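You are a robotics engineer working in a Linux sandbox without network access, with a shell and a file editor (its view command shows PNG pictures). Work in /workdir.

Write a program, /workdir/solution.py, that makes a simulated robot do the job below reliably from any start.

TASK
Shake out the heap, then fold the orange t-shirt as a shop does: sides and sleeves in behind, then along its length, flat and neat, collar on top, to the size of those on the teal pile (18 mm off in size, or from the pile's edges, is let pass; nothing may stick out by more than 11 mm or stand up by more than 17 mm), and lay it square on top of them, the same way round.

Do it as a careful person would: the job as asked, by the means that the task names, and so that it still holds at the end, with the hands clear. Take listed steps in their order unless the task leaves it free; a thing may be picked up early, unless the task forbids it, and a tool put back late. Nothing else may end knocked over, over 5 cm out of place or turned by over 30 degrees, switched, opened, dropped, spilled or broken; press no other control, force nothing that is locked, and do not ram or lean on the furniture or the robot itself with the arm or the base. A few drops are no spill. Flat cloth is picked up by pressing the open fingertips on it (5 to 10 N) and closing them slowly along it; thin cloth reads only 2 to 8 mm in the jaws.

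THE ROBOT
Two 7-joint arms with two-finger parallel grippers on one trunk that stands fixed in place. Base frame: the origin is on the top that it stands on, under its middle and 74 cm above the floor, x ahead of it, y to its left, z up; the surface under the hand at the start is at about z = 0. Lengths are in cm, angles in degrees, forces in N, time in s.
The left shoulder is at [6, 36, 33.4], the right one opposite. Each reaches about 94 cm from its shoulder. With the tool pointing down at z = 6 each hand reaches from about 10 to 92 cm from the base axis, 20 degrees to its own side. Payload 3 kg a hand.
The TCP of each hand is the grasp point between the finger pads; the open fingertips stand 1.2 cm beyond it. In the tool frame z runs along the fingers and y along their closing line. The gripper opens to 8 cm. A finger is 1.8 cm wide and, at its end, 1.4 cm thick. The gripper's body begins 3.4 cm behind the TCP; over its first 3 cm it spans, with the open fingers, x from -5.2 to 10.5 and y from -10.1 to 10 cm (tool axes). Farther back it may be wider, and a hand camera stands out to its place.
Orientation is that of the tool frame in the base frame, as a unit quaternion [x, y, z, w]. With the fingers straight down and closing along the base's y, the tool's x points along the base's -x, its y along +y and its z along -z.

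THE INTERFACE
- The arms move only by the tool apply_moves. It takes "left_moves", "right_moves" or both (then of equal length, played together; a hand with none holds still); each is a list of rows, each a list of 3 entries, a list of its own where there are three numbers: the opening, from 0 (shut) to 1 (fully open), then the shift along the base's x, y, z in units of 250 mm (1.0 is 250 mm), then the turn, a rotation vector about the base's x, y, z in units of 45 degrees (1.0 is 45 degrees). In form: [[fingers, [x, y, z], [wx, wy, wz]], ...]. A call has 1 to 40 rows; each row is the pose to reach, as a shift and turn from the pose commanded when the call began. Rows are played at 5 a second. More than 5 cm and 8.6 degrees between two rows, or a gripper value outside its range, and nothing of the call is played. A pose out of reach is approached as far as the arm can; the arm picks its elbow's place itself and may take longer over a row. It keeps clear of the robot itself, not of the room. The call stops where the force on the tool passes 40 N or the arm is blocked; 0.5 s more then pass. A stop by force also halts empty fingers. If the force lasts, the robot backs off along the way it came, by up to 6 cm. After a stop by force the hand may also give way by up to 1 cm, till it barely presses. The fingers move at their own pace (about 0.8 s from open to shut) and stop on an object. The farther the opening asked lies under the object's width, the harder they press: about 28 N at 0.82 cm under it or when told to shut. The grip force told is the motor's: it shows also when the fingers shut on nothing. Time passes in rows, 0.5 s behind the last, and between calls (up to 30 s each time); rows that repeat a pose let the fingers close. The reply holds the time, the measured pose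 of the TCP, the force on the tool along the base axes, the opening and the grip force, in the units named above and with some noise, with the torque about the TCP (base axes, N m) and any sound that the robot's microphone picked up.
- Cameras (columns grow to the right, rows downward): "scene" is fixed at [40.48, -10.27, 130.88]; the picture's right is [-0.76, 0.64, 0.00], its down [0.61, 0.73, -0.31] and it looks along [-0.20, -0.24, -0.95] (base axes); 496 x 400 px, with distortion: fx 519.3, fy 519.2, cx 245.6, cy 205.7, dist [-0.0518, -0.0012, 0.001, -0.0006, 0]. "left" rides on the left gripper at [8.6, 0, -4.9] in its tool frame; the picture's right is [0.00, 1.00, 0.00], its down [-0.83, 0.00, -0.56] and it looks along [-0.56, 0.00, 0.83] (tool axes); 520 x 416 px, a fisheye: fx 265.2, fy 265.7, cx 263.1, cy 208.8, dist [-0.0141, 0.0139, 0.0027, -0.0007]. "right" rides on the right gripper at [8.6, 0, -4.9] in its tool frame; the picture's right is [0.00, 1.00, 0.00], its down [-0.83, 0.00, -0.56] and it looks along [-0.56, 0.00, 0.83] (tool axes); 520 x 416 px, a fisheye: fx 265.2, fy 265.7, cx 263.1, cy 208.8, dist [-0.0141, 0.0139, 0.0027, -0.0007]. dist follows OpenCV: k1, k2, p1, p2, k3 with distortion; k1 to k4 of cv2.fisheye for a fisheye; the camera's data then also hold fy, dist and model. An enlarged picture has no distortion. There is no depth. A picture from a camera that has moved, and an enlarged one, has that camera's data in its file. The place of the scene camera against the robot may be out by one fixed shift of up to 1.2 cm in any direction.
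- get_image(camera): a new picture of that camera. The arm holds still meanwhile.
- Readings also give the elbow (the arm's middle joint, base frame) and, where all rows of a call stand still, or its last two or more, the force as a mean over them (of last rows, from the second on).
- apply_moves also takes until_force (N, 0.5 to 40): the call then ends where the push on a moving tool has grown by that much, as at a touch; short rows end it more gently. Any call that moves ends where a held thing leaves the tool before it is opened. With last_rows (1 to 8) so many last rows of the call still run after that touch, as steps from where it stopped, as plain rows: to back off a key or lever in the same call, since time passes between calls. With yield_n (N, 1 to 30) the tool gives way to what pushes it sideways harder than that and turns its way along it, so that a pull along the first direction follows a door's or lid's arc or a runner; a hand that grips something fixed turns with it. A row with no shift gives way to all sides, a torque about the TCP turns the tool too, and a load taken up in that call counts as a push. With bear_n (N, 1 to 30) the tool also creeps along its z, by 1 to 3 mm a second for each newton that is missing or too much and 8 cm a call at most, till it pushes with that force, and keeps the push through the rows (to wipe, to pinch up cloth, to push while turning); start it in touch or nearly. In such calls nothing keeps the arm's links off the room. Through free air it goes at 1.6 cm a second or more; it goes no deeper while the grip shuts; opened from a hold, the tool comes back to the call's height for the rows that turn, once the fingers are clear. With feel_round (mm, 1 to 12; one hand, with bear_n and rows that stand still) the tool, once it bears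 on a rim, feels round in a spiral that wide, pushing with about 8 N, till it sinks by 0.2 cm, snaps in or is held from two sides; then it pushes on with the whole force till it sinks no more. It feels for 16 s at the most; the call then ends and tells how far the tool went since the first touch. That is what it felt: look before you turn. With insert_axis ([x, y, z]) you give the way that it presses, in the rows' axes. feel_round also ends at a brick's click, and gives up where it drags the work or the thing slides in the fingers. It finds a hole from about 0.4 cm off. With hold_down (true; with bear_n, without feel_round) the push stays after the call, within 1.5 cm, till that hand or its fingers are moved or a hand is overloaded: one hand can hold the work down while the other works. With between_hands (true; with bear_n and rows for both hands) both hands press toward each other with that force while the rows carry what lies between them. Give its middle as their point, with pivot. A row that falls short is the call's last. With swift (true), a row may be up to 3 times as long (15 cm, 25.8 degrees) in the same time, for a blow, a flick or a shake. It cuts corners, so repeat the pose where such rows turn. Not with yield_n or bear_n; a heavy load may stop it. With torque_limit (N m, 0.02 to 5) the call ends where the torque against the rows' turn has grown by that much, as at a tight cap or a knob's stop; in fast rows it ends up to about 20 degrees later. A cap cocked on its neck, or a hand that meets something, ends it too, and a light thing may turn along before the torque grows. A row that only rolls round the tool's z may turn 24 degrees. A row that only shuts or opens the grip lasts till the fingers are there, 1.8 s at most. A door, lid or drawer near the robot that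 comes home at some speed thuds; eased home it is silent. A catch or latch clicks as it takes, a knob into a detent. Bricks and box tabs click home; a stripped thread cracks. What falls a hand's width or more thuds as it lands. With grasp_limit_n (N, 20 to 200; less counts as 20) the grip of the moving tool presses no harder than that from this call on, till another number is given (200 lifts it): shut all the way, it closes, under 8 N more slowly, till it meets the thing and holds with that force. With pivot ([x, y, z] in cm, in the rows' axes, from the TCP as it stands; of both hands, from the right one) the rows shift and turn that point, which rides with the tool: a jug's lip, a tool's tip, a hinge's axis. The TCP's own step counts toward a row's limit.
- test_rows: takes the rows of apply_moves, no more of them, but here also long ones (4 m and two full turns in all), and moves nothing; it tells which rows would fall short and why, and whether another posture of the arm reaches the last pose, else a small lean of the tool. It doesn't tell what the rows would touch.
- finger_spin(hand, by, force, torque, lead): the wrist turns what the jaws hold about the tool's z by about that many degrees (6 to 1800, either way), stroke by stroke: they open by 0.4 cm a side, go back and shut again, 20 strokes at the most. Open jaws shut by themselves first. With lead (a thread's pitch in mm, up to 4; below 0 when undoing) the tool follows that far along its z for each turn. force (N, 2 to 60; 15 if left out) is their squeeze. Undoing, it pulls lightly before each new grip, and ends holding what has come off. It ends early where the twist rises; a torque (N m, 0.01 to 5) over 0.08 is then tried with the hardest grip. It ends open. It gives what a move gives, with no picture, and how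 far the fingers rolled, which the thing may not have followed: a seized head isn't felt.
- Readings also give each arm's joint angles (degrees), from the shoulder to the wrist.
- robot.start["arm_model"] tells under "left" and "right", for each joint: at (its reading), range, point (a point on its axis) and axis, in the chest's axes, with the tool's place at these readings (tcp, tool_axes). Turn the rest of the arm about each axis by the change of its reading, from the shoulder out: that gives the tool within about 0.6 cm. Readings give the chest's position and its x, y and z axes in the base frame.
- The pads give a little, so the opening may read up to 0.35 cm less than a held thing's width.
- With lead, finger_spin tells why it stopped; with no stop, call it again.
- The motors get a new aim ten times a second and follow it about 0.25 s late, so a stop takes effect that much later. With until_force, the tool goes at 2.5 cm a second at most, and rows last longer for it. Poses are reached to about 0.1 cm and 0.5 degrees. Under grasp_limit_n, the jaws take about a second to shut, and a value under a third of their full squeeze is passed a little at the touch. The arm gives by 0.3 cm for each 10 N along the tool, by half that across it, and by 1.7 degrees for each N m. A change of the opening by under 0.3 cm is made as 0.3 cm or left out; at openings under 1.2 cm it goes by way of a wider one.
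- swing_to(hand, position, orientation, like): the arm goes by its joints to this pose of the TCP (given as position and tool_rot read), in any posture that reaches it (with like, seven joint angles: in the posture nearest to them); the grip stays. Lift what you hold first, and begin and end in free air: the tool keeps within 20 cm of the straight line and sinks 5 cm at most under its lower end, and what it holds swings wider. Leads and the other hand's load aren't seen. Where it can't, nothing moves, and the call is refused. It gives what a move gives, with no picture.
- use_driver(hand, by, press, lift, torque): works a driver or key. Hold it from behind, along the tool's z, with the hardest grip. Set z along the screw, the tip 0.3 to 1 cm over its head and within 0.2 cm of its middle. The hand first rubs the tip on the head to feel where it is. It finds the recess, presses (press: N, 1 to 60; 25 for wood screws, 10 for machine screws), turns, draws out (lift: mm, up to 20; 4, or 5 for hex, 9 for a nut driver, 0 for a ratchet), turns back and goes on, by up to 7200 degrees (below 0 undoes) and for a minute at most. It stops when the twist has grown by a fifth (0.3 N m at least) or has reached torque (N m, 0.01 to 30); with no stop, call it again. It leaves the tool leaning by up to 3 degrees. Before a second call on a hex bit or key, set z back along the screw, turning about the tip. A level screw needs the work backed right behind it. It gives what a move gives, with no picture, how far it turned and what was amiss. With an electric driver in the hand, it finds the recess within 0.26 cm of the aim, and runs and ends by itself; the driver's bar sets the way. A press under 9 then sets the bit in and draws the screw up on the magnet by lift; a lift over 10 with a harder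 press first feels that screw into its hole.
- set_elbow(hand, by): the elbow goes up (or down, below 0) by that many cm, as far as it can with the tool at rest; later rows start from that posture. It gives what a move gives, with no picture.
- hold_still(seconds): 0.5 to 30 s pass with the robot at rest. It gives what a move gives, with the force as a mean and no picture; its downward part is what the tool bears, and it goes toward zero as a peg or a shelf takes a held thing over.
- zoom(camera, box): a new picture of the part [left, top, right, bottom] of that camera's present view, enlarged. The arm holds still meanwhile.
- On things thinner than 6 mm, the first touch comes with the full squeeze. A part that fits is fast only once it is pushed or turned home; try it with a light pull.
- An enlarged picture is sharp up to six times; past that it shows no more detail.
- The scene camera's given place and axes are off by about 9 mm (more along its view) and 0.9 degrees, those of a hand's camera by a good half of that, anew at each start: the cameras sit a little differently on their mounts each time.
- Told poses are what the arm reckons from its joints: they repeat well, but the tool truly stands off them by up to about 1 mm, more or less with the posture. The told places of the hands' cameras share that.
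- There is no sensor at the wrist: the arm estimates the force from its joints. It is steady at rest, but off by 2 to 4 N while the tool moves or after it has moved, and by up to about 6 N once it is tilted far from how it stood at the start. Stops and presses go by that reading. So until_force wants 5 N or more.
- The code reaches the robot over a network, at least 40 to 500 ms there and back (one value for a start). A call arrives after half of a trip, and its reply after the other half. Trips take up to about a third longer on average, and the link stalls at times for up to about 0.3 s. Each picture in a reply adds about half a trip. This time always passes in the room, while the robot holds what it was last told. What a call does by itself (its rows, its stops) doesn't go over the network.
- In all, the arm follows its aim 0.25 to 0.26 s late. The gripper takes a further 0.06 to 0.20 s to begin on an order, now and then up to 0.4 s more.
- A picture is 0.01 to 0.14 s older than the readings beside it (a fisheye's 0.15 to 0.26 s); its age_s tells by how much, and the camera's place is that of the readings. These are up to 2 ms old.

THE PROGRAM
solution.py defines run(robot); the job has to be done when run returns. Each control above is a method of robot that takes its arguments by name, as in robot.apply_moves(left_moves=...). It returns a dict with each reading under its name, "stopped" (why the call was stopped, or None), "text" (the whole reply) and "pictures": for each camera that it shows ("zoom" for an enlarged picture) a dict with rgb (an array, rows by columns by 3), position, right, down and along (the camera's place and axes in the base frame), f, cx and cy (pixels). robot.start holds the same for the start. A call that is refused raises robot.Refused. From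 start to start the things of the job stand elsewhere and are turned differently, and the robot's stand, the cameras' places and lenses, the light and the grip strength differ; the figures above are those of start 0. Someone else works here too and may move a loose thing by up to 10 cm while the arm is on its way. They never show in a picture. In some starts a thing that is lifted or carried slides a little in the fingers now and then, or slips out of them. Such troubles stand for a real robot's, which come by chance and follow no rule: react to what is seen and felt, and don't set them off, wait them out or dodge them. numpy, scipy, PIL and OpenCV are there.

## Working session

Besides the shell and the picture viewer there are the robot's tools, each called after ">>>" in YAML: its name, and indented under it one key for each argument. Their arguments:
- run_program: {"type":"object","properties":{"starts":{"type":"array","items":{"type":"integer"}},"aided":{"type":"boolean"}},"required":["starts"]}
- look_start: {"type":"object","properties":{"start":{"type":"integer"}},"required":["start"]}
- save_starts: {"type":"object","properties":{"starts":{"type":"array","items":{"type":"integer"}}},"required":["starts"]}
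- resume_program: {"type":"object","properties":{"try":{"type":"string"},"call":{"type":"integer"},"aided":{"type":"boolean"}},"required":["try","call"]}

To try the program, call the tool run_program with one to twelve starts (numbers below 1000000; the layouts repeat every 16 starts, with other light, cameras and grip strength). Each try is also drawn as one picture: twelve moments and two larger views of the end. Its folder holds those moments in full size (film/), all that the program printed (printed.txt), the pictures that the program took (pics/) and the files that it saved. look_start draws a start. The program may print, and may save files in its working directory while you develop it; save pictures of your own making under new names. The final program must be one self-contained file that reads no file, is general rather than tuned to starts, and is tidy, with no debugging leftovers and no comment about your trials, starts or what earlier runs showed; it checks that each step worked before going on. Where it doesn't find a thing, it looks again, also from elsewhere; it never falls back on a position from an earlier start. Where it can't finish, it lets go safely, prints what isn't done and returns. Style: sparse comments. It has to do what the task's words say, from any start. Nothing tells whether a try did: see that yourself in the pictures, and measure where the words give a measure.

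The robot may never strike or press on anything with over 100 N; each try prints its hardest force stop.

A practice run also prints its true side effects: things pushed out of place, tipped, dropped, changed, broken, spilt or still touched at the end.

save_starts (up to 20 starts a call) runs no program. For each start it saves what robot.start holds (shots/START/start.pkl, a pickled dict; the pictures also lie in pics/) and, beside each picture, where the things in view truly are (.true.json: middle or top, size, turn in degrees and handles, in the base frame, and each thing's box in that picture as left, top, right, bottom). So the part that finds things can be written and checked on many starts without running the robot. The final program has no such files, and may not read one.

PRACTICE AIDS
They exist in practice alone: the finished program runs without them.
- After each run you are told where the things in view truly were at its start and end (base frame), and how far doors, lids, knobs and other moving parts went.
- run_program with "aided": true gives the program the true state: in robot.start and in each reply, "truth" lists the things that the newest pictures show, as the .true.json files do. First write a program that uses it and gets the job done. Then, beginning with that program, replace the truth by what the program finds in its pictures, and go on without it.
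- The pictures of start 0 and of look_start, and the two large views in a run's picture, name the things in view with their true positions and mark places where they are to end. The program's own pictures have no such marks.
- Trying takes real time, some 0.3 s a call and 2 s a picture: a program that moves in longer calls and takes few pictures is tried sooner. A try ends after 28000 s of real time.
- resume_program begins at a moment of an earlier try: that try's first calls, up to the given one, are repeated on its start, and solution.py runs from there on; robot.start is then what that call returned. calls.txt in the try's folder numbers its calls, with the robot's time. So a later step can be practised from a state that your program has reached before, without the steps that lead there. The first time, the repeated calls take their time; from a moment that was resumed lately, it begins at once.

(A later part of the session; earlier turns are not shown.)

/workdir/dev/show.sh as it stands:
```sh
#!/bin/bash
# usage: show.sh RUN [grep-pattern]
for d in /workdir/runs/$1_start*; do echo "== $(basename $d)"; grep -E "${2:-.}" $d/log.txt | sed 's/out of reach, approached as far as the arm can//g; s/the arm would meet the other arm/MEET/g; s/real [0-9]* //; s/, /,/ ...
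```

```bash
cd /workdir; dev/show.sh 036 "^MOVE|^FACE|^half|^strip|^bundle|SHORT|text|SETBACK|setback|Traceback|refused|^side|^elbow" 170; python dev/end.py 3 300 '036_*'
```

```text
== 036_start0
MOVE spread 5.7
MOVE lay_open 75.2
FACE 1.0 true True
MOVE flip 114.3
half folded [28.3,35.9,82.4,1.0,-0.0,-4.0,-12.1] miss 0.09 fold at [10.1,14.4]
MOVE lay_open 156.8
MOVE lay_open 205.6
SETBACK the shirt would not lie flat
== 036_start1
MOVE spread 5.8
MOVE spread 62.8
MOVE spread 135.7
MOVE spread 196.3
SHORT sim 240.8 L [49.0,61.8,45.1] 0.0 [-2.5,1.9,-0.3] R [48.9,10.9,44.7] 0.84 [-0.7,1.1,-1.3] stopped in row 4 (left hand): the held thing left the tool; the comman
    text stopped in row 4 (left hand): the held thing left the tool; the commanded pose is now the measured one
setback the cloth slipped from the fingers
SETBACK the shirt would not lie flat
== 036_start10
MOVE spread 6.2
MOVE lay_open 75.7
FACE 1.0 true True
MOVE flip 119.8
half folded [29.1,35.2,79.1,1.0,-0.0,-3.7,-12.7] miss 0.04 fold at [9.6,16.0]
strip 19.27 19.81 length 49.99 heading 83.51 ends [23.7,11.4] [29.4,61.1]
bundle 20.37 20.94 24.94 98.4 [37.1,6.7]
side right 0.06 -0.04 17
side left -0.84 -0.12 17
SHORT sim 277.1 L [44.3,-0.2,25.7] 0.75 [0.8,-0.3,-1.3] R [36.8,-13.7,26.3] 0.53 [0.8,1.2,-0.6] stopped in row 27 (right hand): the force on the tool passed its limit
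    text stops so far: 1,the hardest at 40 N | stopped in row 27 (right hand): the force on the tool passed its limit at 40 N (the readings are from after the stop); the 
SETBACK stopped in row 27 (right hand): the force on the tool passed its limit at 40 N (the readings are from after the stop); the commanded pose is now the measured one
== 036_start12
MOVE spread 5.8
MOVE lay_open 71.7
FACE 1.0 true True
MOVE flip 114.0
half folded [27.5,36.0,84.0,1.0,-0.0,-4.4,-11.5] miss 0.07 fold at [10.4,12.8]
strip 17.57 19.74 length 48.62 heading 83.41 ends [23.3,12.6] [28.9,60.9]
bundle 20.39 20.59 23.27 94.19 [35.5,7.4]
side right 0.05 -0.02 17
side right -0.64 -0.06 17
side right -0.37 -0.08 17
side left 0.36 0.04 17
SHORT sim 275.4 L [42.6,24.3,2.9] 0.4 [1.3,-2.4,-0.6] R [28.4,23.3,4.0] 0.58 [1.5,-0.1,-0.8] stopped in row 2 (right hand): the force on the tool passed its limit 
    text stops so far: 1,the hardest at 40 N | stopped in row 2 (right hand): the force on the tool passed its limit at 40 N (the readings are from after the stop); the c
SETBACK stopped in row 2 (right hand): the force on the tool passed its limit at 40 N (the readings are from after the stop); the commanded pose is now the measured one
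== 036_start13
MOVE spread 5.3
MOVE lay_open 67.7
FACE 1.0 true True
MOVE flip 114.8
half folded [27.2,35.2,82.7,1.0,-0.0,-5.1,-11.6] miss 0.08 fold at [10.2,13.2]
MOVE lay_open 153.7
MOVE lay_open 198.4
SETBACK the shirt would not lie flat
== 036_start15
MOVE spread 6.8
MOVE lay_open 75.6
FACE 1.0 true True
MOVE flip 130.7
half folded [26.9,37.2,87.7,1.0,0.0,-5.4,-10.8] miss 0.02 fold at [12.0,9.6]
strip 18.81 20.43 length 50.07 heading 83.24 ends [23.3,13.5] [29.2,63.2]
bundle 19.96 20.01 24.99 95.62 [37.9,6.5]
side right -0.76 -0.0 17
side left 0.46 -0.01 17
elbow sim 305.7 L [37.8,-1.1,25.4] 0.73 [-4.9,10.8,-11.1] R [46.3,-14.1,26.5] 0.7 [5.6,-12.1,12.7] 
SHORT sim 309.3 L [37.9,-1.2,23.5] 0.73 [0.4,-0.5,-0.5] R [46.5,-14.1,24.3] 0.7 [2.2,-2.4,4.2] stopped in row 3 (left hand): the force on the tool passed its limit a
    text stops so far: 1,the hardest at 40 N | stopped in row 3 (left hand): the force on the tool passed its limit at 40 N (the readings are from after the stop); the co
SETBACK stopped in row 3 (left hand): the force on the tool passed its limit at 40 N (the readings are from after the stop); the commanded pose is now the measured one
== 036_start3
MOVE spread 5.4
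MOVE spread 85.2
MOVE lay_open 161.2
FACE 1.0 true True
MOVE flip 209.6
SHORT sim 218.1 L [35.1,62.4,1.5] 0.31 [-0.3,0.3,3.2] R [46.4,22.9,1.5] 0.41 [-0.4,0.7,2.3] stopped in row 4 (left hand): the force on the tool passed its limit a
    text stops so far: 1,the hardest at 40 N | stopped in row 4 (left hand): the force on the tool passed its limit at 40 N (the readings are from after the stop); the co
SETBACK the shirt would not lie flat
== 036_start4
MOVE spread 5.7
MOVE lay_open 73.5
SHORT sim 80.5 L [20.7,58.7,1.5] 3.47 [0.0,1.1,-1.7] R [47.0,27.0,1.6] 2.01 [-0.3,-0.7,-2.0] stopped in row 3 (left hand): the force on the tool passed its limit a
    text stops so far: 1,the hardest at 40 N | stopped in row 3 (left hand): the force on the tool passed its limit at 40 N (the readings are from after the stop); the co
FACE 1.0 true True
MOVE flip 108.5
half folded [26.5,36.9,86.8,1.0,0.0,-6.3,-10.3] miss 0.02 fold at [11.5,8.9]
strip 18.66 20.4 length 50.44 heading 81.13 ends [22.6,13.4] [30.4,63.2]
bundle 19.72 20.77 22.9 97.3 [38.5,7.2]
side right -0.33 -0.09 17
side left -0.1 0.01 17
elbow sim 247.6 L [45.5,-4.0,26.0] 0.73 [2.6,2.7,-1.7] R [41.1,-18.7,26.0] 0.71 [-1.7,-3.3,-3.1] 
== 036_start5
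MOVE spread 5.8
MOVE lay_open 72.0
FACE 0.99 true True
MOVE flip 120.8
half folded [28.5,34.7,76.0,1.0,-0.0,-5.4,-12.7] miss 0.05 fold at [9.0,16.8]
strip 18.51 18.88 length 50.59 heading 81.8 ends [22.3,11.4] [29.5,61.5]
bundle 20.63 19.44 22.87 102.09 [38.4,10.7]
side right -0.18 -0.09 17
side right -0.72 -0.05 17
side left 0.16 -0.0 17
SHORT sim 280.8 L [42.6,28.3,2.2] 0.74 [1.1,-0.1,2.9] R [29.1,25.4,4.4] 0.55 [-3.0,1.3,-1.3] stopped in row 2 (right hand): the force on the tool passed its limit 
    text stops so far: 1,the hardest at 40 N | stopped in row 2 (right hand): the force on the tool passed its limit at 40 N (the readings are from after the stop); the c
SETBACK stopped in row 2 (right hand): the force on the tool passed its limit at 40 N (the readings are from after the stop); the commanded pose is now the measured one
== 036_start6
MOVE spread 5.4
MOVE lay_open 84.3
FACE 1.0 true True
MOVE flip 129.1
half folded [27.5,35.7,81.0,1.0,-0.0,-7.2,-11.3] miss 0.08 fold at [10.0,12.7]
MOVE lay_open 167.9
FACE 1.0 true True
MOVE flip 212.6
SETBACK the shirt would not lie flat
== 036_start8
MOVE spread 7.4
MOVE lay_open 74.0
FACE 1.0 true True
MOVE flip 123.2
half folded [29.1,35.0,80.9,1.0,-0.0,-5.4,-12.2] miss 0.06 fold at [10.3,14.3]
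strip 18.66 21.88 length 48.63 heading 81.52 ends [23.3,12.2] [30.5,60.3]
bundle 21.47 22.56 22.41 102.18 [39.4,9.4]
side right 0.39 -0.01 17
side right -0.62 -0.06 17
side right -0.38 -0.11 17
side left -0.79 0.02 17
SHORT sim 292.0 L [39.9,10.6,25.5] 0.66 [1.3,3.4,-1.6] R [39.9,-4.9,26.4] 0.47 [-2.6,-1.9,-0.1] stopped in row 31 (right hand): the force on the tool passed its limit
    text stops so far: 1,the hardest at 40 N | stopped in row 31 (right hand): the force on the tool passed its limit at 40 N (the readings are from after the stop) (hand
SETBACK stopped in row 31 (right hand): the force on the tool passed its limit at 40 N (the readings are from after the stop) (hand on the other arm); the commanded pose 
== 036_start9
MOVE spread 8.2
MOVE lay_open 81.3
FACE 1.0 true True
MOVE flip 122.7
half folded [28.0,35.6,82.6,1.0,-0.0,-5.2,-11.6] miss 0.07 fold at [10.2,13.2]
MOVE lay_open 165.7
MOVE lay_open 211.6
SETBACK the shirt would not lie flat
036_start4 len 25.3 (-12.1..13.2) wid 21.2 (-10.3..10.9) h50 6.9 h90 7.5 h99.5 8.0 top 7.5 pile (23.1, 20.7)
```

```bash
cd /workdir; cat dev/looks.py dev/sheet.py; cut -c1-200 runs/036_start0/log.txt | sed 's/real [0-9]* //' | head -60
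```

```text
import sys; sys.path.insert(0,'/workdir/dev')
from sheet import *
run=sys.argv[1]; starts=sys.argv[2].split(','); n=int(sys.argv[3]) if len(sys.argv)>3 else 6; last=len(sys.argv)>4
ims=[]; B=(10,60,0,68); res=0.27 if n>4 else 0.2
for s in starts:
    row=[]
    for p in sorted(glob.glob(f'/workdir/runs/{run}_start{s}/pics/*_left.png'))[1:]:
        pic=loadpic(p)
        if pic['position'][2]>45 and abs(pic['position'][1]-33)<3 and int(os.path.basename(p)[:3])>4:
            im=grid(ortho(pic,B,res,0.5),B,res)
            im=np.clip(im*(105/max(40,np.median(im[im>8]))*0.9),0,255).astype(np.uint8).copy()
            cv2.putText(im,s+':'+os.path.basename(p)[:3],(30,im.shape[0]-5),0,0.45,(255,255,255),1); row.append(im)
    row=row[-n:] if last else row[:n]
    ims+=row+[np.zeros((10,10,3),np.uint8)]*(n-len(row))
cv2.imwrite('/workdir/pics/a.png',tile(ims,n))
import sys; sys.path.insert(0,'/workdir/dev')
from viz import *
def sheet(paths,n=3,B=(5,62,-32,76),res=0.25,out='/workdir/pics/a.png',z=0.4):
    ims=[]
    for p in paths:
        pic=loadpic(p)
        if 'zoom' in p or 'scene' in p or pic['along'][2]>-0.6:
            im=pic['rgb'][:,:,::-1]; H=int((B[1]-B[0])/res); im=cv2.resize(im,(im.shape[1]*H//im.shape[0],H),interpolation=cv2.INTER_AREA)
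        else: im=grid(ortho(pic,B,res,z),B,res)
        im=np.clip(im*(105/max(40,np.median(im[im>8]))*0.8),0,255).astype(np.uint8).copy()
        cv2.putText(im,p.split('runs/')[1].replace('/pics/',' ')[:-4],(30,im.shape[0]-5),0,0.45,(255,255,255),1); ims.append(im)
    cv2.imwrite(out,tile(ims,n))
if __name__=='__main__':
    sheet([p for a in sys.argv[1:] for p in sorted(glob.glob('/workdir/runs/'+a))])
layout 0 V {'pull': 2.0, 'hem': 90, 'hem_in': 1.0, 'tip': 1, 'gather': 3.0, 'drop': 2.8, 'drag': 14, 'inset_u': 2.6, 'shoulder_open': 3.8, 'shoulder_rolls': (4.5, 5.5), 'over': 5.0, 'roll_left': 34, '
mount left [3.3, 0.0, 2.1]
mount right [2.9, -0.0, -3.3]
   truth [[26.6, -38.1, 0.3], [28.3, -46.6, 2.0], [16.1, -47.0, 0.1], [33.9, -40.0, 0.1], [21.4, -54.7, 0.3]] open 0.17 top 13.2
   truth [[26.6, -38.1, 0.3], [28.3, -46.6, 2.0], [16.1, -47.0, 0.1], [33.9, -40.0, 0.1], [21.4, -54.7, 0.3]] open 0.17 top 13.2
front 52.2 pile left 3.4
MOVE spread 5.7
spread from right [34.4, -40.3] (np.float64(18.347510825507214), np.float64(16.0))
pinch 0.50 7 sim 14.2 L [42.0, 52.0, 45.0] 8.0 [-1.4, -2.7, -0.4] R [34.3, -40.3, 1.6] 0.37 [-0.6, -1.3, 6.9] 
lifted sim 15.6 L [42.0, 52.0, 45.0] 8.0 [-1.1, -1.2, -0.5] R [34.2, -40.4, 6.4] 0.37 [0.9, 0.9, -1.0] 
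   truth [[34.1, 24.5, 32.2], [30.4, 18.4, 15.1], [46.4, 18.0, 17.7], [38.2, 20.4, 65.1], [39.7, 25.8, 40.2]] open 0.1 top 66.5
length 50.2
   truth [[31.1, 19.0, 4.5], [34.1, 30.7, 0.3], [46.1, 26.8, 0.5], [38.0, 6.2, 25.2], [36.2, 13.0, 2.8]] open 0.24 top 26.3
tail [32.1, 30.4] [32.0, 28.6]
pinch 0.55 7 sim 43.2 L [31.9, 28.7, 1.8] 0.56 [-0.4, -0.9, 7.3] R [38.0, 6.1, 26.2] 0.37 [0.0, -0.6, 1.2] 
span 40.2
taut 48.2 [0.3, 0.6, 1.2, 2.2]
shaken sim 56.8 L [49.0, 59.2, 44.7] 0.53 [-1.9, -2.6, -1.3] R [49.0, 11.0, 45.1] 0.37 [0.6, 0.3, -1.2] 
laid sim 63.1 L [22.0, 58.8, 2.7] 0.53 [-1.4, -1.6, 0.6] R [16.5, 11.1, 3.0] 0.37 [-1.3, 0.0, 2.2] 
    joints [-2.7, 16.5, -39.6, 164.6, 42.9, 19.4, -175.1] [72.5, 25.5, 3.9, 138.6, -5.9, 16.1, -8.6]
posture right [27.4, -48.4, -24.9, 149.7, -18.7, 76.8, -30.7]
swing sim 75.2 L [44.0, 33.1, 47.7] 8.0 [-1.8, 0.0, -0.6] R [38.1, -38.0, 38.0] 7.97 [-0.7, -2.1, 0.4] 
    joints [1.0, -16.9, 2.2, 112.8, 1.8, 106.3, 3.0] [-2.7, -43.4, -0.7, 150.3, -0.6, 73.4, -48.1]
   truth [[35.5, 35.2, 0.7], [23.2, 58.5, 0.1], [53.4, 38.8, 1.0], [15.7, 13.2, 2.2], [39.6, 15.1, 0.2]] open 0.67 top 4.6
lie [24.7, 32.3, 127.2, 1.0, 0.0, -8.3, -8.4] miss 0.06
two hands [-14.0, 5.8] [-16.0, 46.8] (array([46.8, 26.6]), (np.float64(38.2073115924527), np.float64(0.0))) (array([21.8, 58.4]), (np.float64(108.20731159245275), np.float64(26.0)))
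MOVE lay_open 75.2
pinch 0.50 7 sim 85.8 L [21.8, 58.3, 1.5] 0.56 [-0.9, 1.0, 4.8] R [46.8, 26.8, 1.5] 0.37 [-0.5, -1.9, 7.2] 
lifted sim 87.3 L [21.8, 58.3, 6.3] 0.53 [0.2, 1.3, -1.9] R [46.7, 26.6, 6.0] 0.34 [1.1, -0.5, 0.3] 
span 36.77
taut 42.77 [0.0, 0.7, 2.8]
shaken sim 98.5 L [49.0, 61.8, 45.0] 0.53 [-1.4, -2.5, -2.0] R [49.0, 19.5, 45.2] 0.34 [-0.6, 0.7, -1.8] 
laid sim 104.5 L [17.5, 61.7, 3.0] 0.53 [-0.4, -1.7, 0.0] R [19.6, 19.5, 3.0] 0.34 [-0.1, 2.3, 0.5] 
    joints [-49.0, 10.5, -13.0, 167.1, 12.5, 14.5, 25.7] [54.9, 36.4, 19.5, 120.0, -25.4, 27.1, 93.5]
   truth [[40.6, 61.0, 0.2], [17.6, 59.5, 0.7], [30.0, 25.0, 1.3], [54.2, 28.2, -0.5], [29.1, 15.7, 0.2]] open 0.76 top 3.5
far half [27.6, 37.5, 94.9, 1.0, 0.0] miss 0.02
FACE 1.0 true True
MOVE flip 114.3
corner [40.6, 62.4] [-15.4, 47.5]
flip grips [40.4, 19.8] [35.3, 60.4] {'right': (np.float64(97.18869257433981), np.float64(0.0)), 'left': (np.float64(7.188692574339797), np.float64(0.0))}
pinch 0.50 7 sim 126.8 L [35.3, 60.4, 1.6] 0.28 [-0.4, -1.0, 7.6] R [40.5, 19.9, 1.5] 0.25 [-0.3, -1.2, 6.5] 
lifted sim 128.1 L [35.2, 60.3, 6.3] 0.28 [-1.6, -0.4, -2.1] R [40.5, 19.8, 6.1] 0.25 [-0.5, 2.1, -1.2] 
span 37.86
taut 45.86 [0.1, 0.2, 1.1, 3.1]
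shaken sim 140.2 L [49.0, 62.2, 45.0] 0.28 [-0.9, -2.2, -0.9] R [48.9, 17.0, 45.1] 0.25 [0.3, 2.5, 0.4] 
laid sim 146.4 L [21.6, 61.9, 3.0] 0.28 [-1.1, -2.8, 0.0] R [16.5, 17.0, 3.1] 0.25 [1.8, 2.4, 0.1] 
    joints [-42.2, 12.1, -10.4, 166.5, 22.7, 7.6, -81.9] [69.3, 31.1, 8.2, 127.3, -11.1, 22.0, 3.5]
   truth [[27.4, 59.6, 0.4], [43.6, 55.0, 0.2], [52.4, 24.0, 0.3], [29.9, 23.4, 2.1], [26.3, 13.4, 0.2]] open 0.75 top 2.9
half folded [28.3, 35.9, 82.4, 1.0, -0.0, -4.0, -12.1] miss 0.09 fold at [10.1, 14.4]
far half [28.6, 36.1, 80.4, 1.0, -0.0] miss 0.12
MOVE lay_open 156.8
pinch 0.50 7 sim 168.8 L [49.0, 50.3, 1.5] 0.37 [-2.4, -1.0, 6.6] R [38.4, 17.5, 1.5] 0.31 [0.0, -0.3, 6.9] 
lifted sim 170.2 L [48.9, 50.3, 6.3] 0.37 [-1.1, 0.6, -1.8] R [38.4, 17.4, 6.3] 0.31 [-1.0, -0.2, -0.8] 
span 30.87
taut 42.87 [0.0, 0.0, 0.0, 0.0, 0.3, 1.4]
shaken sim 185.8 L [49.0, 62.3, 45.0] 0.37 [-1.7, -0.7, -0.6] R [49.0, 19.5, 45.0] 0.31 [0.4, 1.2, 1.6] 
laid sim 191.9 L [17.5, 62.3, 3.0] 0.37 [-1.0, -1.4, 0.5] R [19.4, 19.5, 3.0] 0.31 [2.2, -1.0, 1.8] 
    joints [-46.1, 11.3, -15.1, 166.6, 17.1, 13.2, -138.3] [64.5, 34.8, 10.8, 120.4, -13.9, 25.9, 79.3]
posture left [-33.7, -20.2, 30.9, 112.3, 8.4, 107.2, -5.6]
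swing sim 203.9 L [44.0, 33.0, 48.0] 8.0 [-2.1, -0.2, 1.1] R [38.0, -38.0, 38.0] 8.0 [1.9, 1.5, 0.0] 
```

```bash
cd /workdir; python dev/looks.py 036 0,13,6,9,10,5,12,8,15,4,3,1 5
```

```text
(no output)
```

View /workdir/pics/a.png

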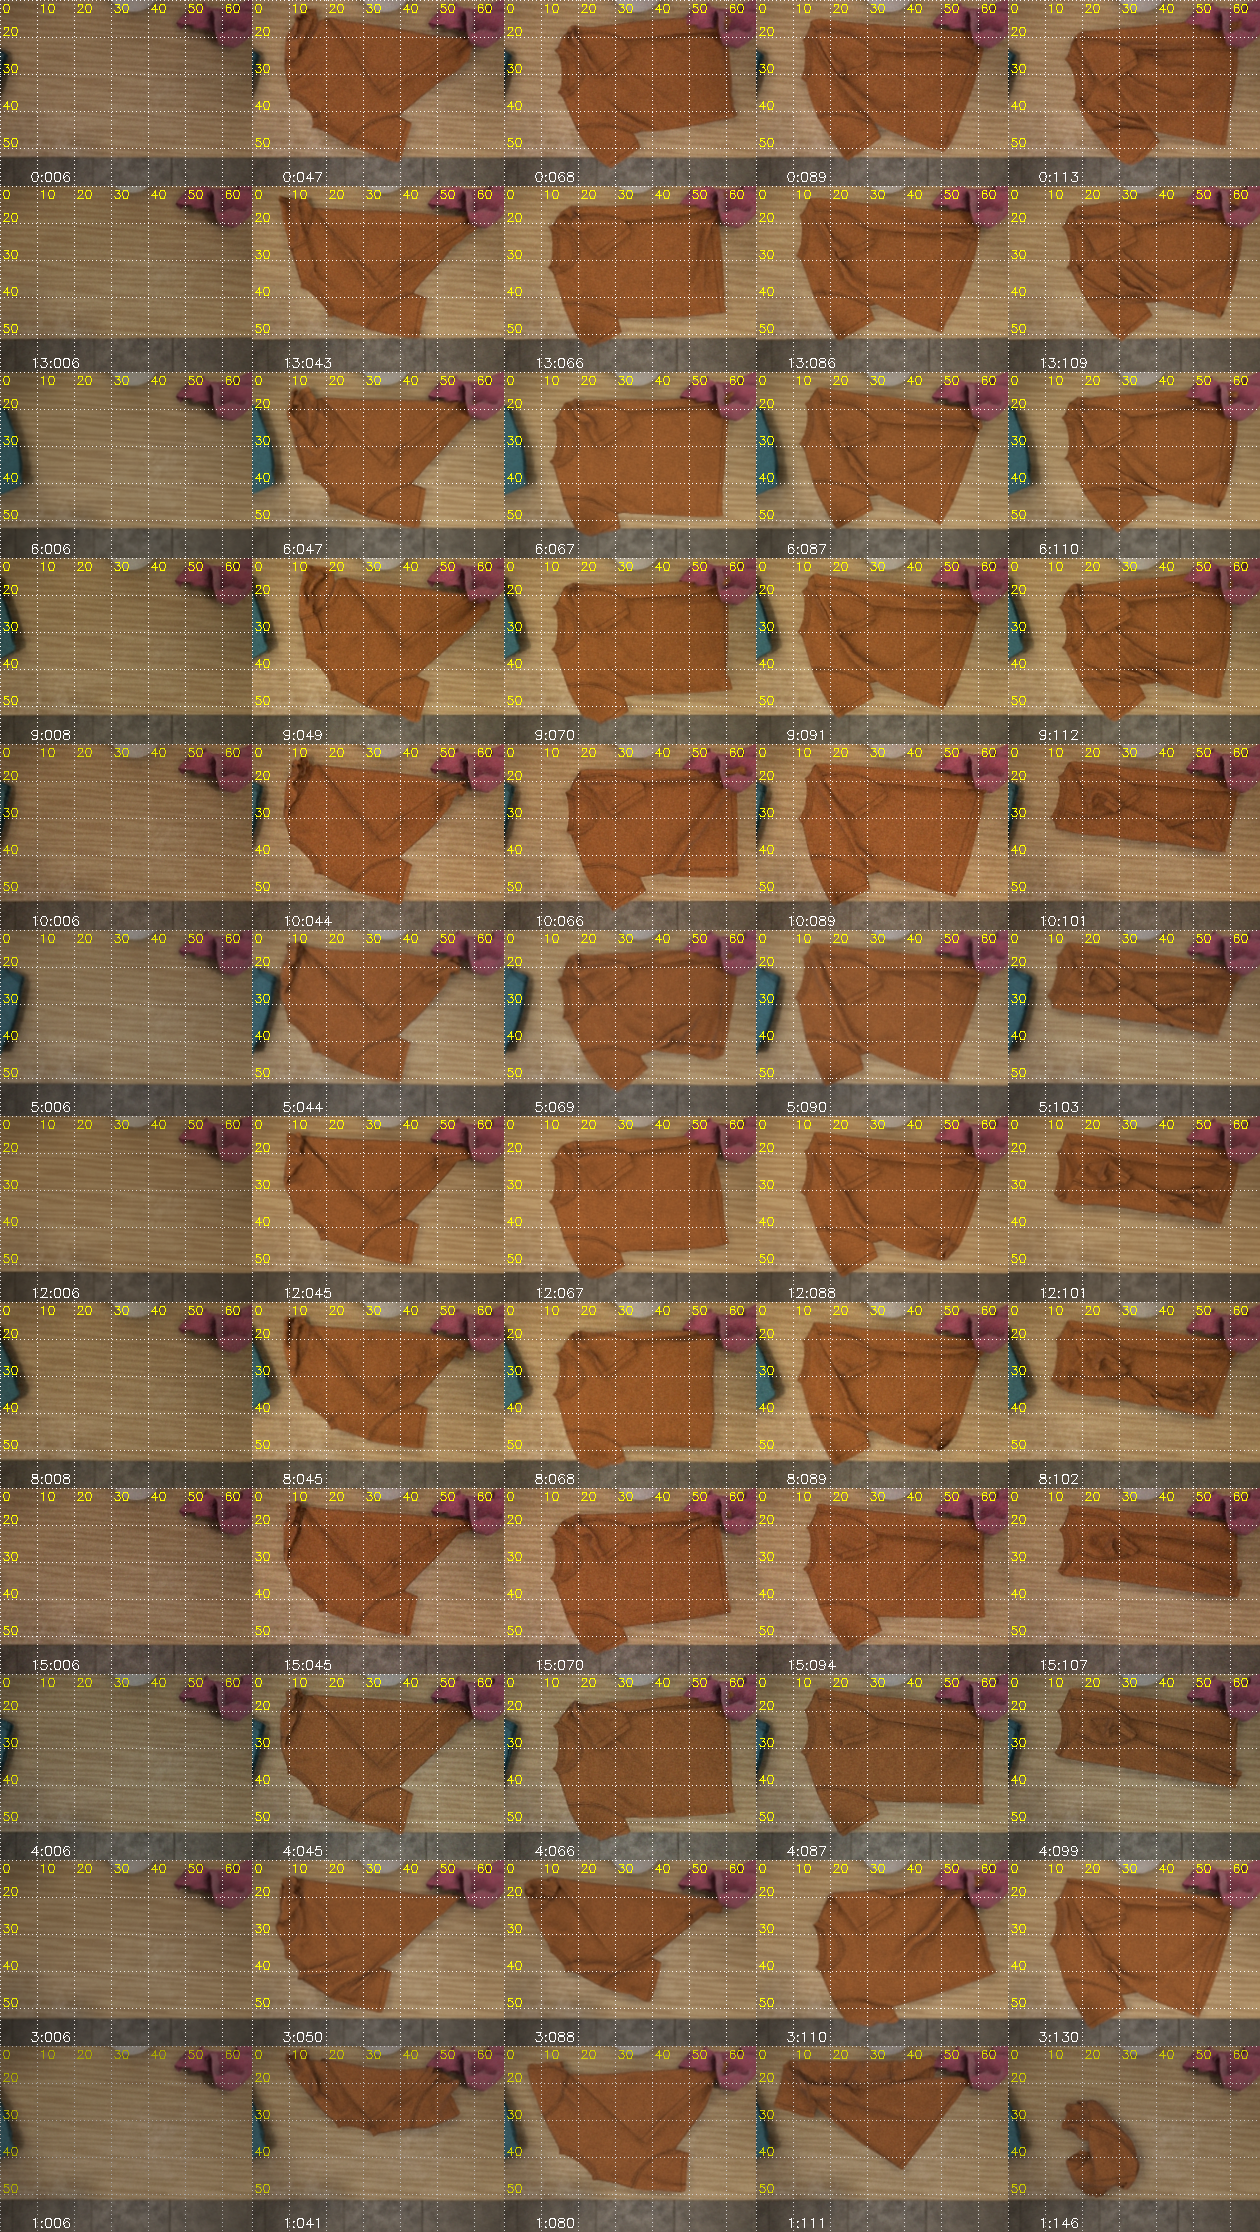

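```bash
cd /workdir; for d in runs/036_start{0,13,6,9,10,5,12,8,15,4} runs/021_start{0,1,2,4,6,9}; do echo "== $d $(head -1 $d/log.txt | grep -o "'hem'[^,]*, 'hem_in[^,]*")"; grep -m1 -A14 "MOVE flip" $d/log.txt | grep -E "^flip|^pinch|^taut|^span|^half|^shaken" | sed 's/real [0-9]* //; s/np.float64//g; s/\([0-9]\.[0-9]\)[0-9]*/\1/g' | cut -c1-150; done; grep -A26 "def flip" runs/021_start0/solution.py; grep -A18 "def lay_inward" runs/021_start0/solution.py
```

```text
== runs/036_start0 'hem': 90, 'hem_in': 1.0
flip grips [40.4, 19.8] [35.3, 60.4] {'right': ((97.1), (0.0)), 'left': ((7.1), (0.0))}
pinch 0.5 7 sim 126.8 L [35.3, 60.4, 1.6] 0.2 [-0.4, -1.0, 7.6] R [40.5, 19.9, 1.5] 0.2 [-0.3, -1.2, 6.5] 
span 37.8
taut 45.8 [0.1, 0.2, 1.1, 3.1]
shaken sim 140.2 L [49.0, 62.2, 45.0] 0.2 [-0.9, -2.2, -0.9] R [48.9, 17.0, 45.1] 0.2 [0.3, 2.5, 0.4] 
half folded [28.3, 35.9, 82.4, 1.0, -0.0, -4.0, -12.1] miss 0.0 fold at [10.1, 14.4]
pinch 0.5 7 sim 168.8 L [49.0, 50.3, 1.5] 0.3 [-2.4, -1.0, 6.6] R [38.4, 17.5, 1.5] 0.3 [0.0, -0.3, 6.9] 
== runs/036_start13 'hem': 90, 'hem_in': 1.0
flip grips [39.2, 16.8] [38.9, 58.4] {'right': ((90.4), (0.0)), 'left': ((0.4), (0.0))}
pinch 0.5 7 sim 126.5 L [38.9, 58.3, 1.5] 0.2 [0.2, 0.1, 7.0] R [39.3, 16.9, 1.5] 0.3 [1.2, -1.6, 6.8] 
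span 38.6
taut 44.6 [0.1, 0.2, 1.6]
shaken sim 137.5 L [49.0, 61.6, 45.0] 0.2 [0.7, -2.4, 0.2] R [49.0, 17.1, 45.1] 0.3 [1.1, 0.5, -1.7] 
half folded [27.2, 35.2, 82.7, 1.0, -0.0, -5.1, -11.6] miss 0.0 fold at [10.2, 13.2]
pinch 0.5 7 sim 165.6 L [48.6, 49.6, 1.5] 0.4 [-0.5, 1.1, 7.0] R [38.0, 16.7, 1.5] 0.3 [-0.7, -0.2, 7.7] 
== runs/036_start6 'hem': 90, 'hem_in': 1.0
flip grips [40.3, 16.6] [43.1, 58.4] {'right': ((86.1), (0.0)), 'left': ((-3.8), (0.0))}
pinch 0.5 7 sim 140.4 L [43.2, 58.4, 1.4] 0.2 [-2.6, 0.6, 8.2] R [40.4, 16.7, 1.5] 0.3 [0.0, -0.9, 7.8] 
span 38.9
taut 44.9 [0.3, 1.1, 3.4]
shaken sim 151.6 L [49.1, 61.1, 45.0] 0.2 [-2.4, -0.9, -4.1] R [48.9, 17.0, 45.0] 0.3 [-0.6, 1.2, -0.2] 
half folded [27.5, 35.7, 81.0, 1.0, -0.0, -7.2, -11.3] miss 0.0 fold at [10.0, 12.7]
pinch 0.5 7 sim 179.5 L [49.5, 49.7, 1.4] 0.3 [-4.9, 0.6, 7.1] R [38.2, 16.7, 1.5] 0.3 [-1.0, 0.0, 6.6] 
== runs/036_start9 'hem': 90, 'hem_in': 1.0
flip grips [40.7, 18.0] [39.7, 59.2] {'right': ((91.3), (0.0)), 'left': ((1.3), (0.0))}
pinch 0.5 7 sim 134.9 L [39.8, 59.2, 1.6] 0.2 [2.0, -0.1, 7.5] R [40.7, 18.1, 1.4] 0.4 [0.1, 0.0, 7.1] 
span 38.2
taut 46.2 [0.2, 0.2, 1.5, 4.6]
shaken sim 148.7 L [49.0, 61.6, 45.0] 0.2 [1.0, -3.1, -0.6] R [49.0, 17.0, 45.2] 0.4 [-0.1, 3.8, 0.2] 
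half folded [28.0, 35.6, 82.6, 1.0, -0.0, -5.2, -11.6] miss 0.0 fold at [10.2, 13.2]
pinch 0.5 7 sim 178.2 L [49.0, 50.3, 1.5] 0.4 [-0.7, -1.4, 7.1] R [38.6, 16.9, 1.4] 0.3 [-0.6, 0.5, 6.2] 
== runs/036_start10 'hem': 90, 'hem_in': 1.0
flip grips [39.3, 20.8] [39.9, 61.4] {'right': ((89.1), (0.0)), 'left': ((-0.8), (0.0))}
pinch 0.5 7 sim 133.4 L [40.0, 61.5, 1.5] 0.2 [-0.1, 1.0, 7.3] R [39.4, 20.8, 1.5] 0.3 [-0.5, -0.9, 6.7] 
span 37.6
taut 45.6 [-0.1, 0.2, 0.6, 2.2]
shaken sim 147.5 L [49.0, 62.5, 45.0] 0.2 [1.5, -2.2, -1.1] R [49.0, 17.0, 45.1] 0.3 [0.1, 1.1, -0.7] 
half folded [29.1, 35.2, 79.1, 1.0, -0.0, -3.7, -12.7] miss 0.0 fold at [9.6, 16.0]
== runs/036_start5 'hem': 90, 'hem_in': 1.0
flip grips [39.3, 20.8] [38.3, 59.4] {'right': ((91.5), (0.0)), 'left': ((1.5), (0.0))}
pinch 0.5 7 sim 133.8 L [38.4, 59.4, 1.4] 0.2 [0.1, -1.1, 7.1] R [39.4, 20.9, 1.5] 0.3 [-0.1, 0.4, 7.5] 
span 35.6
taut 43.6 [0.0, 0.0, 0.5, 1.1]
shaken sim 147.8 L [49.0, 60.6, 45.0] 0.2 [-0.6, -1.6, 0.0] R [49.0, 17.0, 45.1] 0.3 [-1.4, 0.9, -1.2] 
half folded [28.5, 34.7, 76.0, 1.0, -0.0, -5.4, -12.7] miss 0.0 fold at [9.0, 16.8]
pinch 0.5 7 sim 177.2 L [49.8, 50.7, 1.4] 0.4 [0.1, -0.1, 6.0] R [50.5, 19.4, 1.5] 0.4 [-0.9, 0.8, 7.2] 
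== runs/036_start12 'hem': 90, 'hem_in': 1.0
flip grips [39.6, 16.6] [38.5, 58.2] {'right': ((91.5), (0.0)), 'left': ((1.5), (0.0))}
pinch 0.5 7 sim 126.1 L [38.6, 58.2, 1.5] 0.2 [-1.4, -1.8, 6.9] R [39.7, 16.7, 1.4] 0.4 [-1.1, 1.4, 6.9] 
span 38.5
taut 46.5 [0.1, 0.3, 1.5, 3.9]
shaken sim 139.3 L [49.0, 62.4, 45.0] 0.2 [-0.5, -2.0, -0.7] R [49.0, 17.1, 45.1] 0.4 [0.4, 2.9, -0.7] 
half folded [27.5, 36.0, 84.0, 1.0, -0.0, -4.4, -11.5] miss 0.0 fold at [10.4, 12.8]
pinch 0.5 7 sim 167.8 L [47.0, 50.7, 1.4] 0.4 [-1.8, -1.0, 6.9] R [50.3, 23.7, 1.4] 0.4 [0.2, -0.2, 7.6] 
== runs/036_start8 'hem': 90, 'hem_in': 1.0
flip grips [41.0, 17.4] [43.2, 55.4] {'right': ((86.7), (0.0)), 'left': ((-3.2), (0.0))}
pinch 0.5 7 sim 139.6 L [43.3, 55.6, 1.6] 0.2 [-0.3, 0.5, 7.0] R [41.1, 17.5, 1.5] 0.3 [0.1, -1.2, 7.2] 
span 35.1
taut 41.1 [0.1, 0.6, 2.7]
shaken sim 150.9 L [49.0, 57.7, 45.0] 0.2 [0.2, -2.0, -1.4] R [49.0, 17.0, 45.1] 0.3 [-1.7, 1.4, -2.1] 
half folded [29.1, 35.0, 80.9, 1.0, -0.0, -5.4, -12.2] miss 0.0 fold at [10.3, 14.3]
pinch 0.5 7 sim 183.0 L [48.0, 50.0, 1.4] 0.2 [-1.0, 0.8, 5.8] R [51.1, 21.9, 1.5] 0.3 [-0.7, 1.0, 6.2] 
== runs/036_start15 'hem': 90, 'hem_in': 1.0
flip grips [41.5, 17.4] [37.5, 59.1] {'right': ((95.4), (0.0)), 'left': ((5.4), (0.0))}
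pinch 0.5 7 sim 140.1 L [37.5, 59.2, 1.5] 0.0 [-1.1, -1.6, 7.3] R [41.6, 17.6, 1.5] 0.3 [-0.7, 1.8, 6.6] 
pinch 0.6 7 sim 146.8 L [37.5, 59.1, 1.5] 0.3 [-1.3, -1.8, 3.8] R [41.6, 17.6, 1.5] 0.3 [1.0, 2.3, 7.1] 
span 38.3
taut 44.3 [0.1, 1.2, 4.4]
shaken sim 160.1 L [49.0, 59.9, 45.0] 0.3 [-0.2, -1.6, 0.2] R [49.0, 17.0, 45.0] 0.3 [1.5, 2.3, -0.2] 
half folded [26.9, 37.2, 87.7, 1.0, 0.0, -5.4, -10.8] miss 0.0 fold at [12.0, 9.6]
pinch 0.5 7 sim 191.3 L [43.2, 60.3, 1.5] 0.4 [-1.8, -1.3, 7.1] R [50.5, 24.9, 1.5] 0.4 [1.7, 0.8, 6.7] 
== runs/036_start4 'hem': 90, 'hem_in': 1.0
flip grips [42.1, 18.2] [41.1, 60.2] {'right': ((91.3), (0.0)), 'left': ((1.3), (0.0))}
pinch 0.5 7 sim 120.4 L [41.3, 60.2, 1.4] 0.4 [-0.1, 1.6, 7.2] R [42.2, 18.4, 1.5] 0.3 [0.5, -0.6, 8.0] 
span 39.0
taut 45.0 [-0.1, 1.0, 5.2]
shaken sim 131.8 L [49.1, 59.9, 45.0] 0.3 [0.4, 0.2, -0.7] R [49.0, 17.0, 45.1] 0.3 [0.4, 1.1, -3.2] 
half folded [26.5, 36.9, 86.8, 1.0, 0.0, -6.3, -10.3] miss 0.0 fold at [11.5, 8.9]
== runs/021_start0 'hem': 90, 'hem_in': 1.0
flip grips [37.6, 16.2] [36.9, 58.2] {'right': ((91.0), (0.0)), 'left': ((1.0), (0.0))}
pinch 0.5 7 sim 138.6 L [36.8, 58.1, 1.4] 0.3 [-4.7, -1.8, 20.0] R [37.6, 16.4, 1.5] 0.3 [0.3, -1.8, 8.0] 
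span 39.0
taut 45.0 [0.1, 0.3, 2.1]
shaken sim 150.5 L [49.0, 62.9, 44.9] 0.3 [-1.3, -2.2, -0.9] R [48.9, 18.0, 45.0] 0.2 [0.5, 2.8, 1.8] 
half folded [24.9, 38.5, 86.0, 1.0, -0.0, -5.8, -9.2] miss 0.0 fold at [9.8, 8.5]
pinch 0.4 7 sim 172.6 L [42.4, 60.2, 1.5] 0.2 [-2.3, -0.3, 6.8] R [48.8, 25.5, 1.5] 0.2 [-1.4, -1.9, 5.7] 
== runs/021_start1 'hem': 'corner', 'hem_in': 0
flip grips [38.2, 18.2] [40.0, 61.2] {'right': ((95.2), (0.0)), 'left': ((-84.7), (0.0))}
pinch 0.5 7 sim 133.3 L [40.1, 61.3, 1.5] 0.3 [-1.5, -0.7, 6.7] R [38.2, 18.3, 1.5] 0.2 [0.3, 1.9, 7.3] 
span 41.4
taut 47.4 [0.4, 0.9, 2.7]
shaken sim 144.4 L [49.0, 65.0, 45.1] 0.3 [-1.1, -1.7, -3.0] R [49.0, 18.1, 45.1] 0.2 [-0.1, 2.5, -0.5] 
half folded [25.8, 39.8, 76.1, 1.0, 0.0, -12.4, -8.6] miss 0.0 fold at [8.1, 9.1]
pinch 0.4 7 sim 173.8 L [45.5, 58.7, 1.5] 0.8 [-1.4, -0.2, 7.3] R [47.4, 23.2, 1.5] 0.2 [-0.7, 0.3, 6.8] 
== runs/021_start2 'hem': 0, 'hem_in': 1.8
flip grips [38.2, 15.6] [40.7, 56.8] {'right': ((86.4), (0.0)), 'left': ((-93.5), (0.0))}
pinch 0.5 7 sim 116.2 L [40.9, 56.8, 1.5] 0.3 [-0.3, 0.1, 8.2] R [38.2, 15.7, 1.5] 0.3 [-1.0, 0.4, 6.6] 
span 40.2
taut 44.2 [0.1, 1.7]
shaken sim 125.7 L [49.1, 62.3, 45.0] 0.3 [0.9, -1.1, 0.1] R [49.0, 18.0, 45.0] 0.3 [-1.9, 0.4, -0.9] 
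half folded [25.1, 38.2, 80.3, 1.0, -0.0, -7.6, -9.6] miss 0.0 fold at [8.7, 10.6]
pinch 0.4 7 sim 148.4 L [45.1, 58.5, 1.5] 0.2 [-0.3, -0.5, 7.4] R [48.0, 22.9, 1.5] 0.2 [0.2, -1.0, 5.2] 
== runs/021_start4 'hem': 'corner', 'hem_in': 0
flip grips [39.0, 17.0] [47.4, 59.8] {'right': ((86.5), (0.0)), 'left': ((-93.4), (0.0))}
pinch 0.5 7 sim 110.0 L [47.4, 59.9, 1.5] 0.4 [-2.5, 5.0, 7.2] R [39.1, 17.2, 1.4] 0.3 [-0.1, -0.2, 6.7] 
span 42.1
taut 48.1 [0.2, 1.2, 3.5]
shaken sim 121.2 L [49.0, 65.2, 45.0] 0.4 [0.2, -0.2, -0.8] R [49.0, 18.0, 45.0] 0.3 [1.2, 1.0, -2.7] 
half folded [26.8, 38.9, 75.8, 1.0, 0.0, -10.9, -8.7] miss 0.0 fold at [7.6, 10.0]
== runs/021_start6 'hem': 90, 'hem_in': 1.0
flip grips [38.3, 16.6] [40.7, 58.4] {'right': ((86.6), (0.0)), 'left': ((-3.3), (0.0))}
pinch 0.5 7 sim 129.3 L [40.7, 58.4, 1.5] 0.3 [-3.8, -0.4, 4.0] R [38.4, 16.7, 1.5] 0.3 [-0.3, -1.5, 1.4] 
span 38.9
taut 44.9 [0.1, 1.3, 4.2]
shaken sim 140.6 L [49.1, 61.6, 45.0] 0.3 [-3.0, -0.6, -2.0] R [49.0, 18.0, 45.1] 0.3 [-0.8, 1.8, -0.6] 
half folded [24.6, 38.0, 82.5, 1.0, 0.0, -6.7, -8.0] miss 0.0 fold at [7.8, 8.2]
== runs/021_start9 'hem': 90, 'hem_in': 1.0
flip grips [38.4, 18.0] [36.8, 59.8] {'right': ((92.1), (0.0)), 'left': ((2.1), (0.0))}
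pinch 0.5 7 sim 129.9 L [36.9, 59.7, 1.5] 0.2 [-0.2, -0.8, 7.2] R [38.4, 18.1, 1.5] 0.3 [-0.3, 0.8, 6.8] 
span 38.8
taut 46.8 [0.1, 0.4, 1.2, 3.5]
shaken sim 143.7 L [49.0, 63.9, 45.0] 0.2 [1.3, -3.0, 0.1] R [49.1, 18.0, 45.1] 0.3 [0.3, 4.0, -0.6] 
half folded [25.5, 38.2, 81.0, 1.0, -0.0, -7.1, -9.5] miss 0.0 fold at [8.2, 10.9]
pinch 0.5 7 sim 172.8 L [46.0, 53.1, 1.4] 0.2 [1.0, -1.7, 7.0] R [35.9, 19.6, 1.4] 0.2 [-0.2, 0.6, 6.9] 
    def flip(self, view, lie):
        """Lift the shirt by the far fold line and lay it face down with that side folded in."""
        pts = view.xy[view.shirt]
        corner = self.far_corner(view, lie)
        a, b = lie.place([-HALF_TOP + 0.8, 2.5]), corner + (HEM[0] - HALF_HEM) * lie.side
        log("corner", corner, lie.cut(corner))
        down = unit(b - a)
        top, hem = ends(pts, a, down)
        top = top + 2.0 * down
        if V["hem"] == "corner":
            hem, yaw = snap(view, corner, 1.3, self.front), heading(-down)
        else:
            hem, yaw = hem - V["hem_in"] * down, heading(-down) + V["hem"]
        aims = {"right": pinch_aim("right", top, heading(down)), "left": pinch_aim("left", hem, yaw)}
        log("flip grips", top, hem, aims)
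        self.take(right=(top, aims["right"]), left=(hem, aims["left"]))
        self.lift(*HANDS)
        aims = {h: (aims[h][0] + 83 - heading(down), 0) for h in HANDS}
        flap = (b - hem) @ lie.side if V["hem"] == "corner" else 0
        self.lay_inward(aims, self.span() - 1, 8, self.collar_y() + 4.5, 15.5, 21.5 - max(flap - 1.5, 0), 5)
        if flap:
            p = self.arms.pos["left"]
            self.go(step=2, left=[(p + [flap - 0.5, 0, flap - 1],), (p + [2 * flap - 1.5, -0.5, 0.2],)])
        self.release(*HANDS)

    def half_folded(self, view):
        y = view.xy[view.shirt][:, 1].mean()
    def lay_inward(self, aims, span, doubt, y, x_right, x_left, shake):
        """Hang the shirt taut between both hands, shake it and draw it in over the table's edge."""
        def ways(*places):
            return {h: [([x + skew * SIDE[h] / 2, y + np.sqrt(span**2 - skew**2) * (h == "left"), z], aims[h]) for x, z, skew in places] for h in HANDS}

        log("span", span)
        self.go(**ways((44, 38, 0), *[(49, 45, 0)] * 4))
        span = self.tighten(doubt)
        self.go(**ways((49, 45, 0)))
        self.shake(*HANDS, depth=shake)
        say(self.arms.last, "shaken")
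        x_left = max(x_left, SHOULDER["left"][0] + np.sqrt(max(0, 25**2 - (y + span - SHOULDER["left"][1]) ** 2)))
        x, skew, out = (x_right + x_left) / 2, x_left - x_right, self.front + 7
        self.go(step=3.5, **ways((out, 45, 0), (out, V["drag"], 0), (out, V["drag"], 0), (x + 5, 6, skew), (x, 3, skew)))
        say(self.arms.last, "laid", True)

    def collar_y(self):
        return max(self.pile_left + 4.5, 13.5)
```

```bash
cd /workdir; python dev/relief.py 2 330 036_start4 036_start15 036_start10 036_start12; dev/show.sh 036 "^sleeve|^outer|^down|^edge|^up|^hem|^held" 150 | sed -n '/start15/,/start3/p; /start4/,/start5/p'
```

```text
== 036_start15
sleeve [50.5,24.8] [-23.6,12.6] 35.47 hem [43.2,60.2] [-15.1,47.0] 24.94
outer sim 195.2 L [37.5,60.7,3.0] 0.42 [-0.9,-1.3,1.8] R [25.2,27.1,2.8] 0.41 [0.9,0.0,0.9] 
down sim 227.3 L [30.7,15.4,1.7] 3.67 [0.3,0.6,6.2] R [16.7,17.2,1.6] 3.7 [1.1,0.3,2.5] 
edge sim 229.6 L [30.8,16.6,1.7] 0.35 [-0.5,-2.0,5.3] R [16.8,18.4,1.7] 0.46 [-1.8,-1.1,3.5] 
up sim 230.9 L [30.8,16.7,4.1] 0.34 [1.8,0.0,1.2] R [16.8,18.4,4.1] 0.44 [0.4,1.7,-0.1] 
held {'left': array([-6.7885246 , 4.11810775]),'right': array([6.7885246 ,4.15306704])}
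hem [[46.4,26.9],[26.2,25.0]] [23.9,20.9] [np.float64(94.4),np.float64(96.2)] 20.3
hem [[46.4,26.8],[26.2,24.8]] [23.5,20.9] [np.float64(94.9),np.float64(96.1)] 20.35
down sim 281.9 L [52.2,29.7,26.0] 4.0 [0.3,-1.7,-0.4] R [28.4,21.9,1.9] 3.94 [0.3,1.9,4.4] 
edge sim 284.2 L [52.2,29.7,26.0] 4.0 [0.3,-1.7,-0.1] R [29.6,22.0,2.1] 0.79 [-0.7,1.8,4.9] 
up sim 285.7 L [52.2,29.7,26.0] 4.0 [0.6,-1.3,-0.2] R [29.6,22.0,3.8] 0.72 [0.7,0.3,0.1] 
down sim 291.0 L [45.4,23.6,1.9] 4.01 [0.9,-2.3,3.8] R [29.6,22.0,3.9] 0.72 [0.5,0.2,0.1] 
edge sim 293.3 L [44.3,23.5,2.2] 0.82 [0.7,-0.9,6.4] R [29.6,22.0,3.9] 0.72 [0.5,0.2,0.1] 
up sim 294.6 L [44.2,23.5,3.9] 0.78 [0.8,0.1,0.5] R [29.6,22.0,3.8] 0.72 [0.5,0.2,0.0] 
== 036_start3
== 036_start4
sleeve [50.6,24.1] [-24.4,12.4] 35.65 hem [43.4,59.6] [-15.5,47.0] 24.58
outer sim 163.5 L [38.4,60.1,2.9] 0.39 [0.1,1.0,-1.3] R [25.0,26.7,2.7] 0.41 [0.9,-1.1,-1.8] 
down sim 187.8 L [30.0,15.1,1.7] 3.67 [0.5,1.2,3.0] R [16.3,17.4,1.7] 3.71 [-2.4,0.9,0.7] 
edge sim 189.9 L [30.2,16.2,1.8] 0.41 [0.0,2.3,4.7] R [16.4,18.5,1.7] 0.27 [0.5,-1.2,1.7] 
up sim 190.9 L [30.1,16.3,4.2] 0.37 [0.8,1.7,-1.7] R [16.4,18.5,4.1] 0.26 [-1.2,0.3,-3.5] 
held {'left': array([-6.71190581, 4.04073716]),'right': array([6.71190581,4.14707318])}
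hem [[46.1,28.4],[25.7,26.0]] [23.9,21.8] [np.float64(96.6),np.float64(96.9)] 20.54
hem [[46.4,28.0],[25.6,25.4]] [23.0,21.1] [np.float64(96.3),np.float64(97.9)] 20.94
down sim 228.5 L [52.8,30.7,25.9] 4.0 [0.3,2.5,-1.0] R [27.9,22.2,1.9] 3.83 [1.8,-0.4,-0.3] 
edge sim 230.5 L [52.8,30.7,25.9] 4.0 [0.3,2.6,-1.1] R [29.0,22.4,2.1] 0.78 [-0.1,-1.6,1.1] 
up sim 231.8 L [52.8,30.7,25.9] 4.0 [0.1,2.5,-0.7] R [29.0,22.3,3.9] 0.73 [-1.0,-1.4,-1.8] 
down sim 235.8 L [45.4,24.5,1.9] 3.96 [0.0,2.8,2.3] R [29.0,22.3,3.9] 0.73 [-1.0,-1.5,-1.9] 
edge sim 237.8 L [44.3,24.4,2.1] 0.78 [-1.0,1.2,6.1] R [29.0,22.3,3.9] 0.73 [-0.9,-1.7,-1.9] 
up sim 238.9 L [44.2,24.4,3.9] 0.75 [-0.2,2.0,-1.5] R [29.0,22.3,3.9] 0.73 [-0.9,-1.5,-1.7] 
== 036_start5
```

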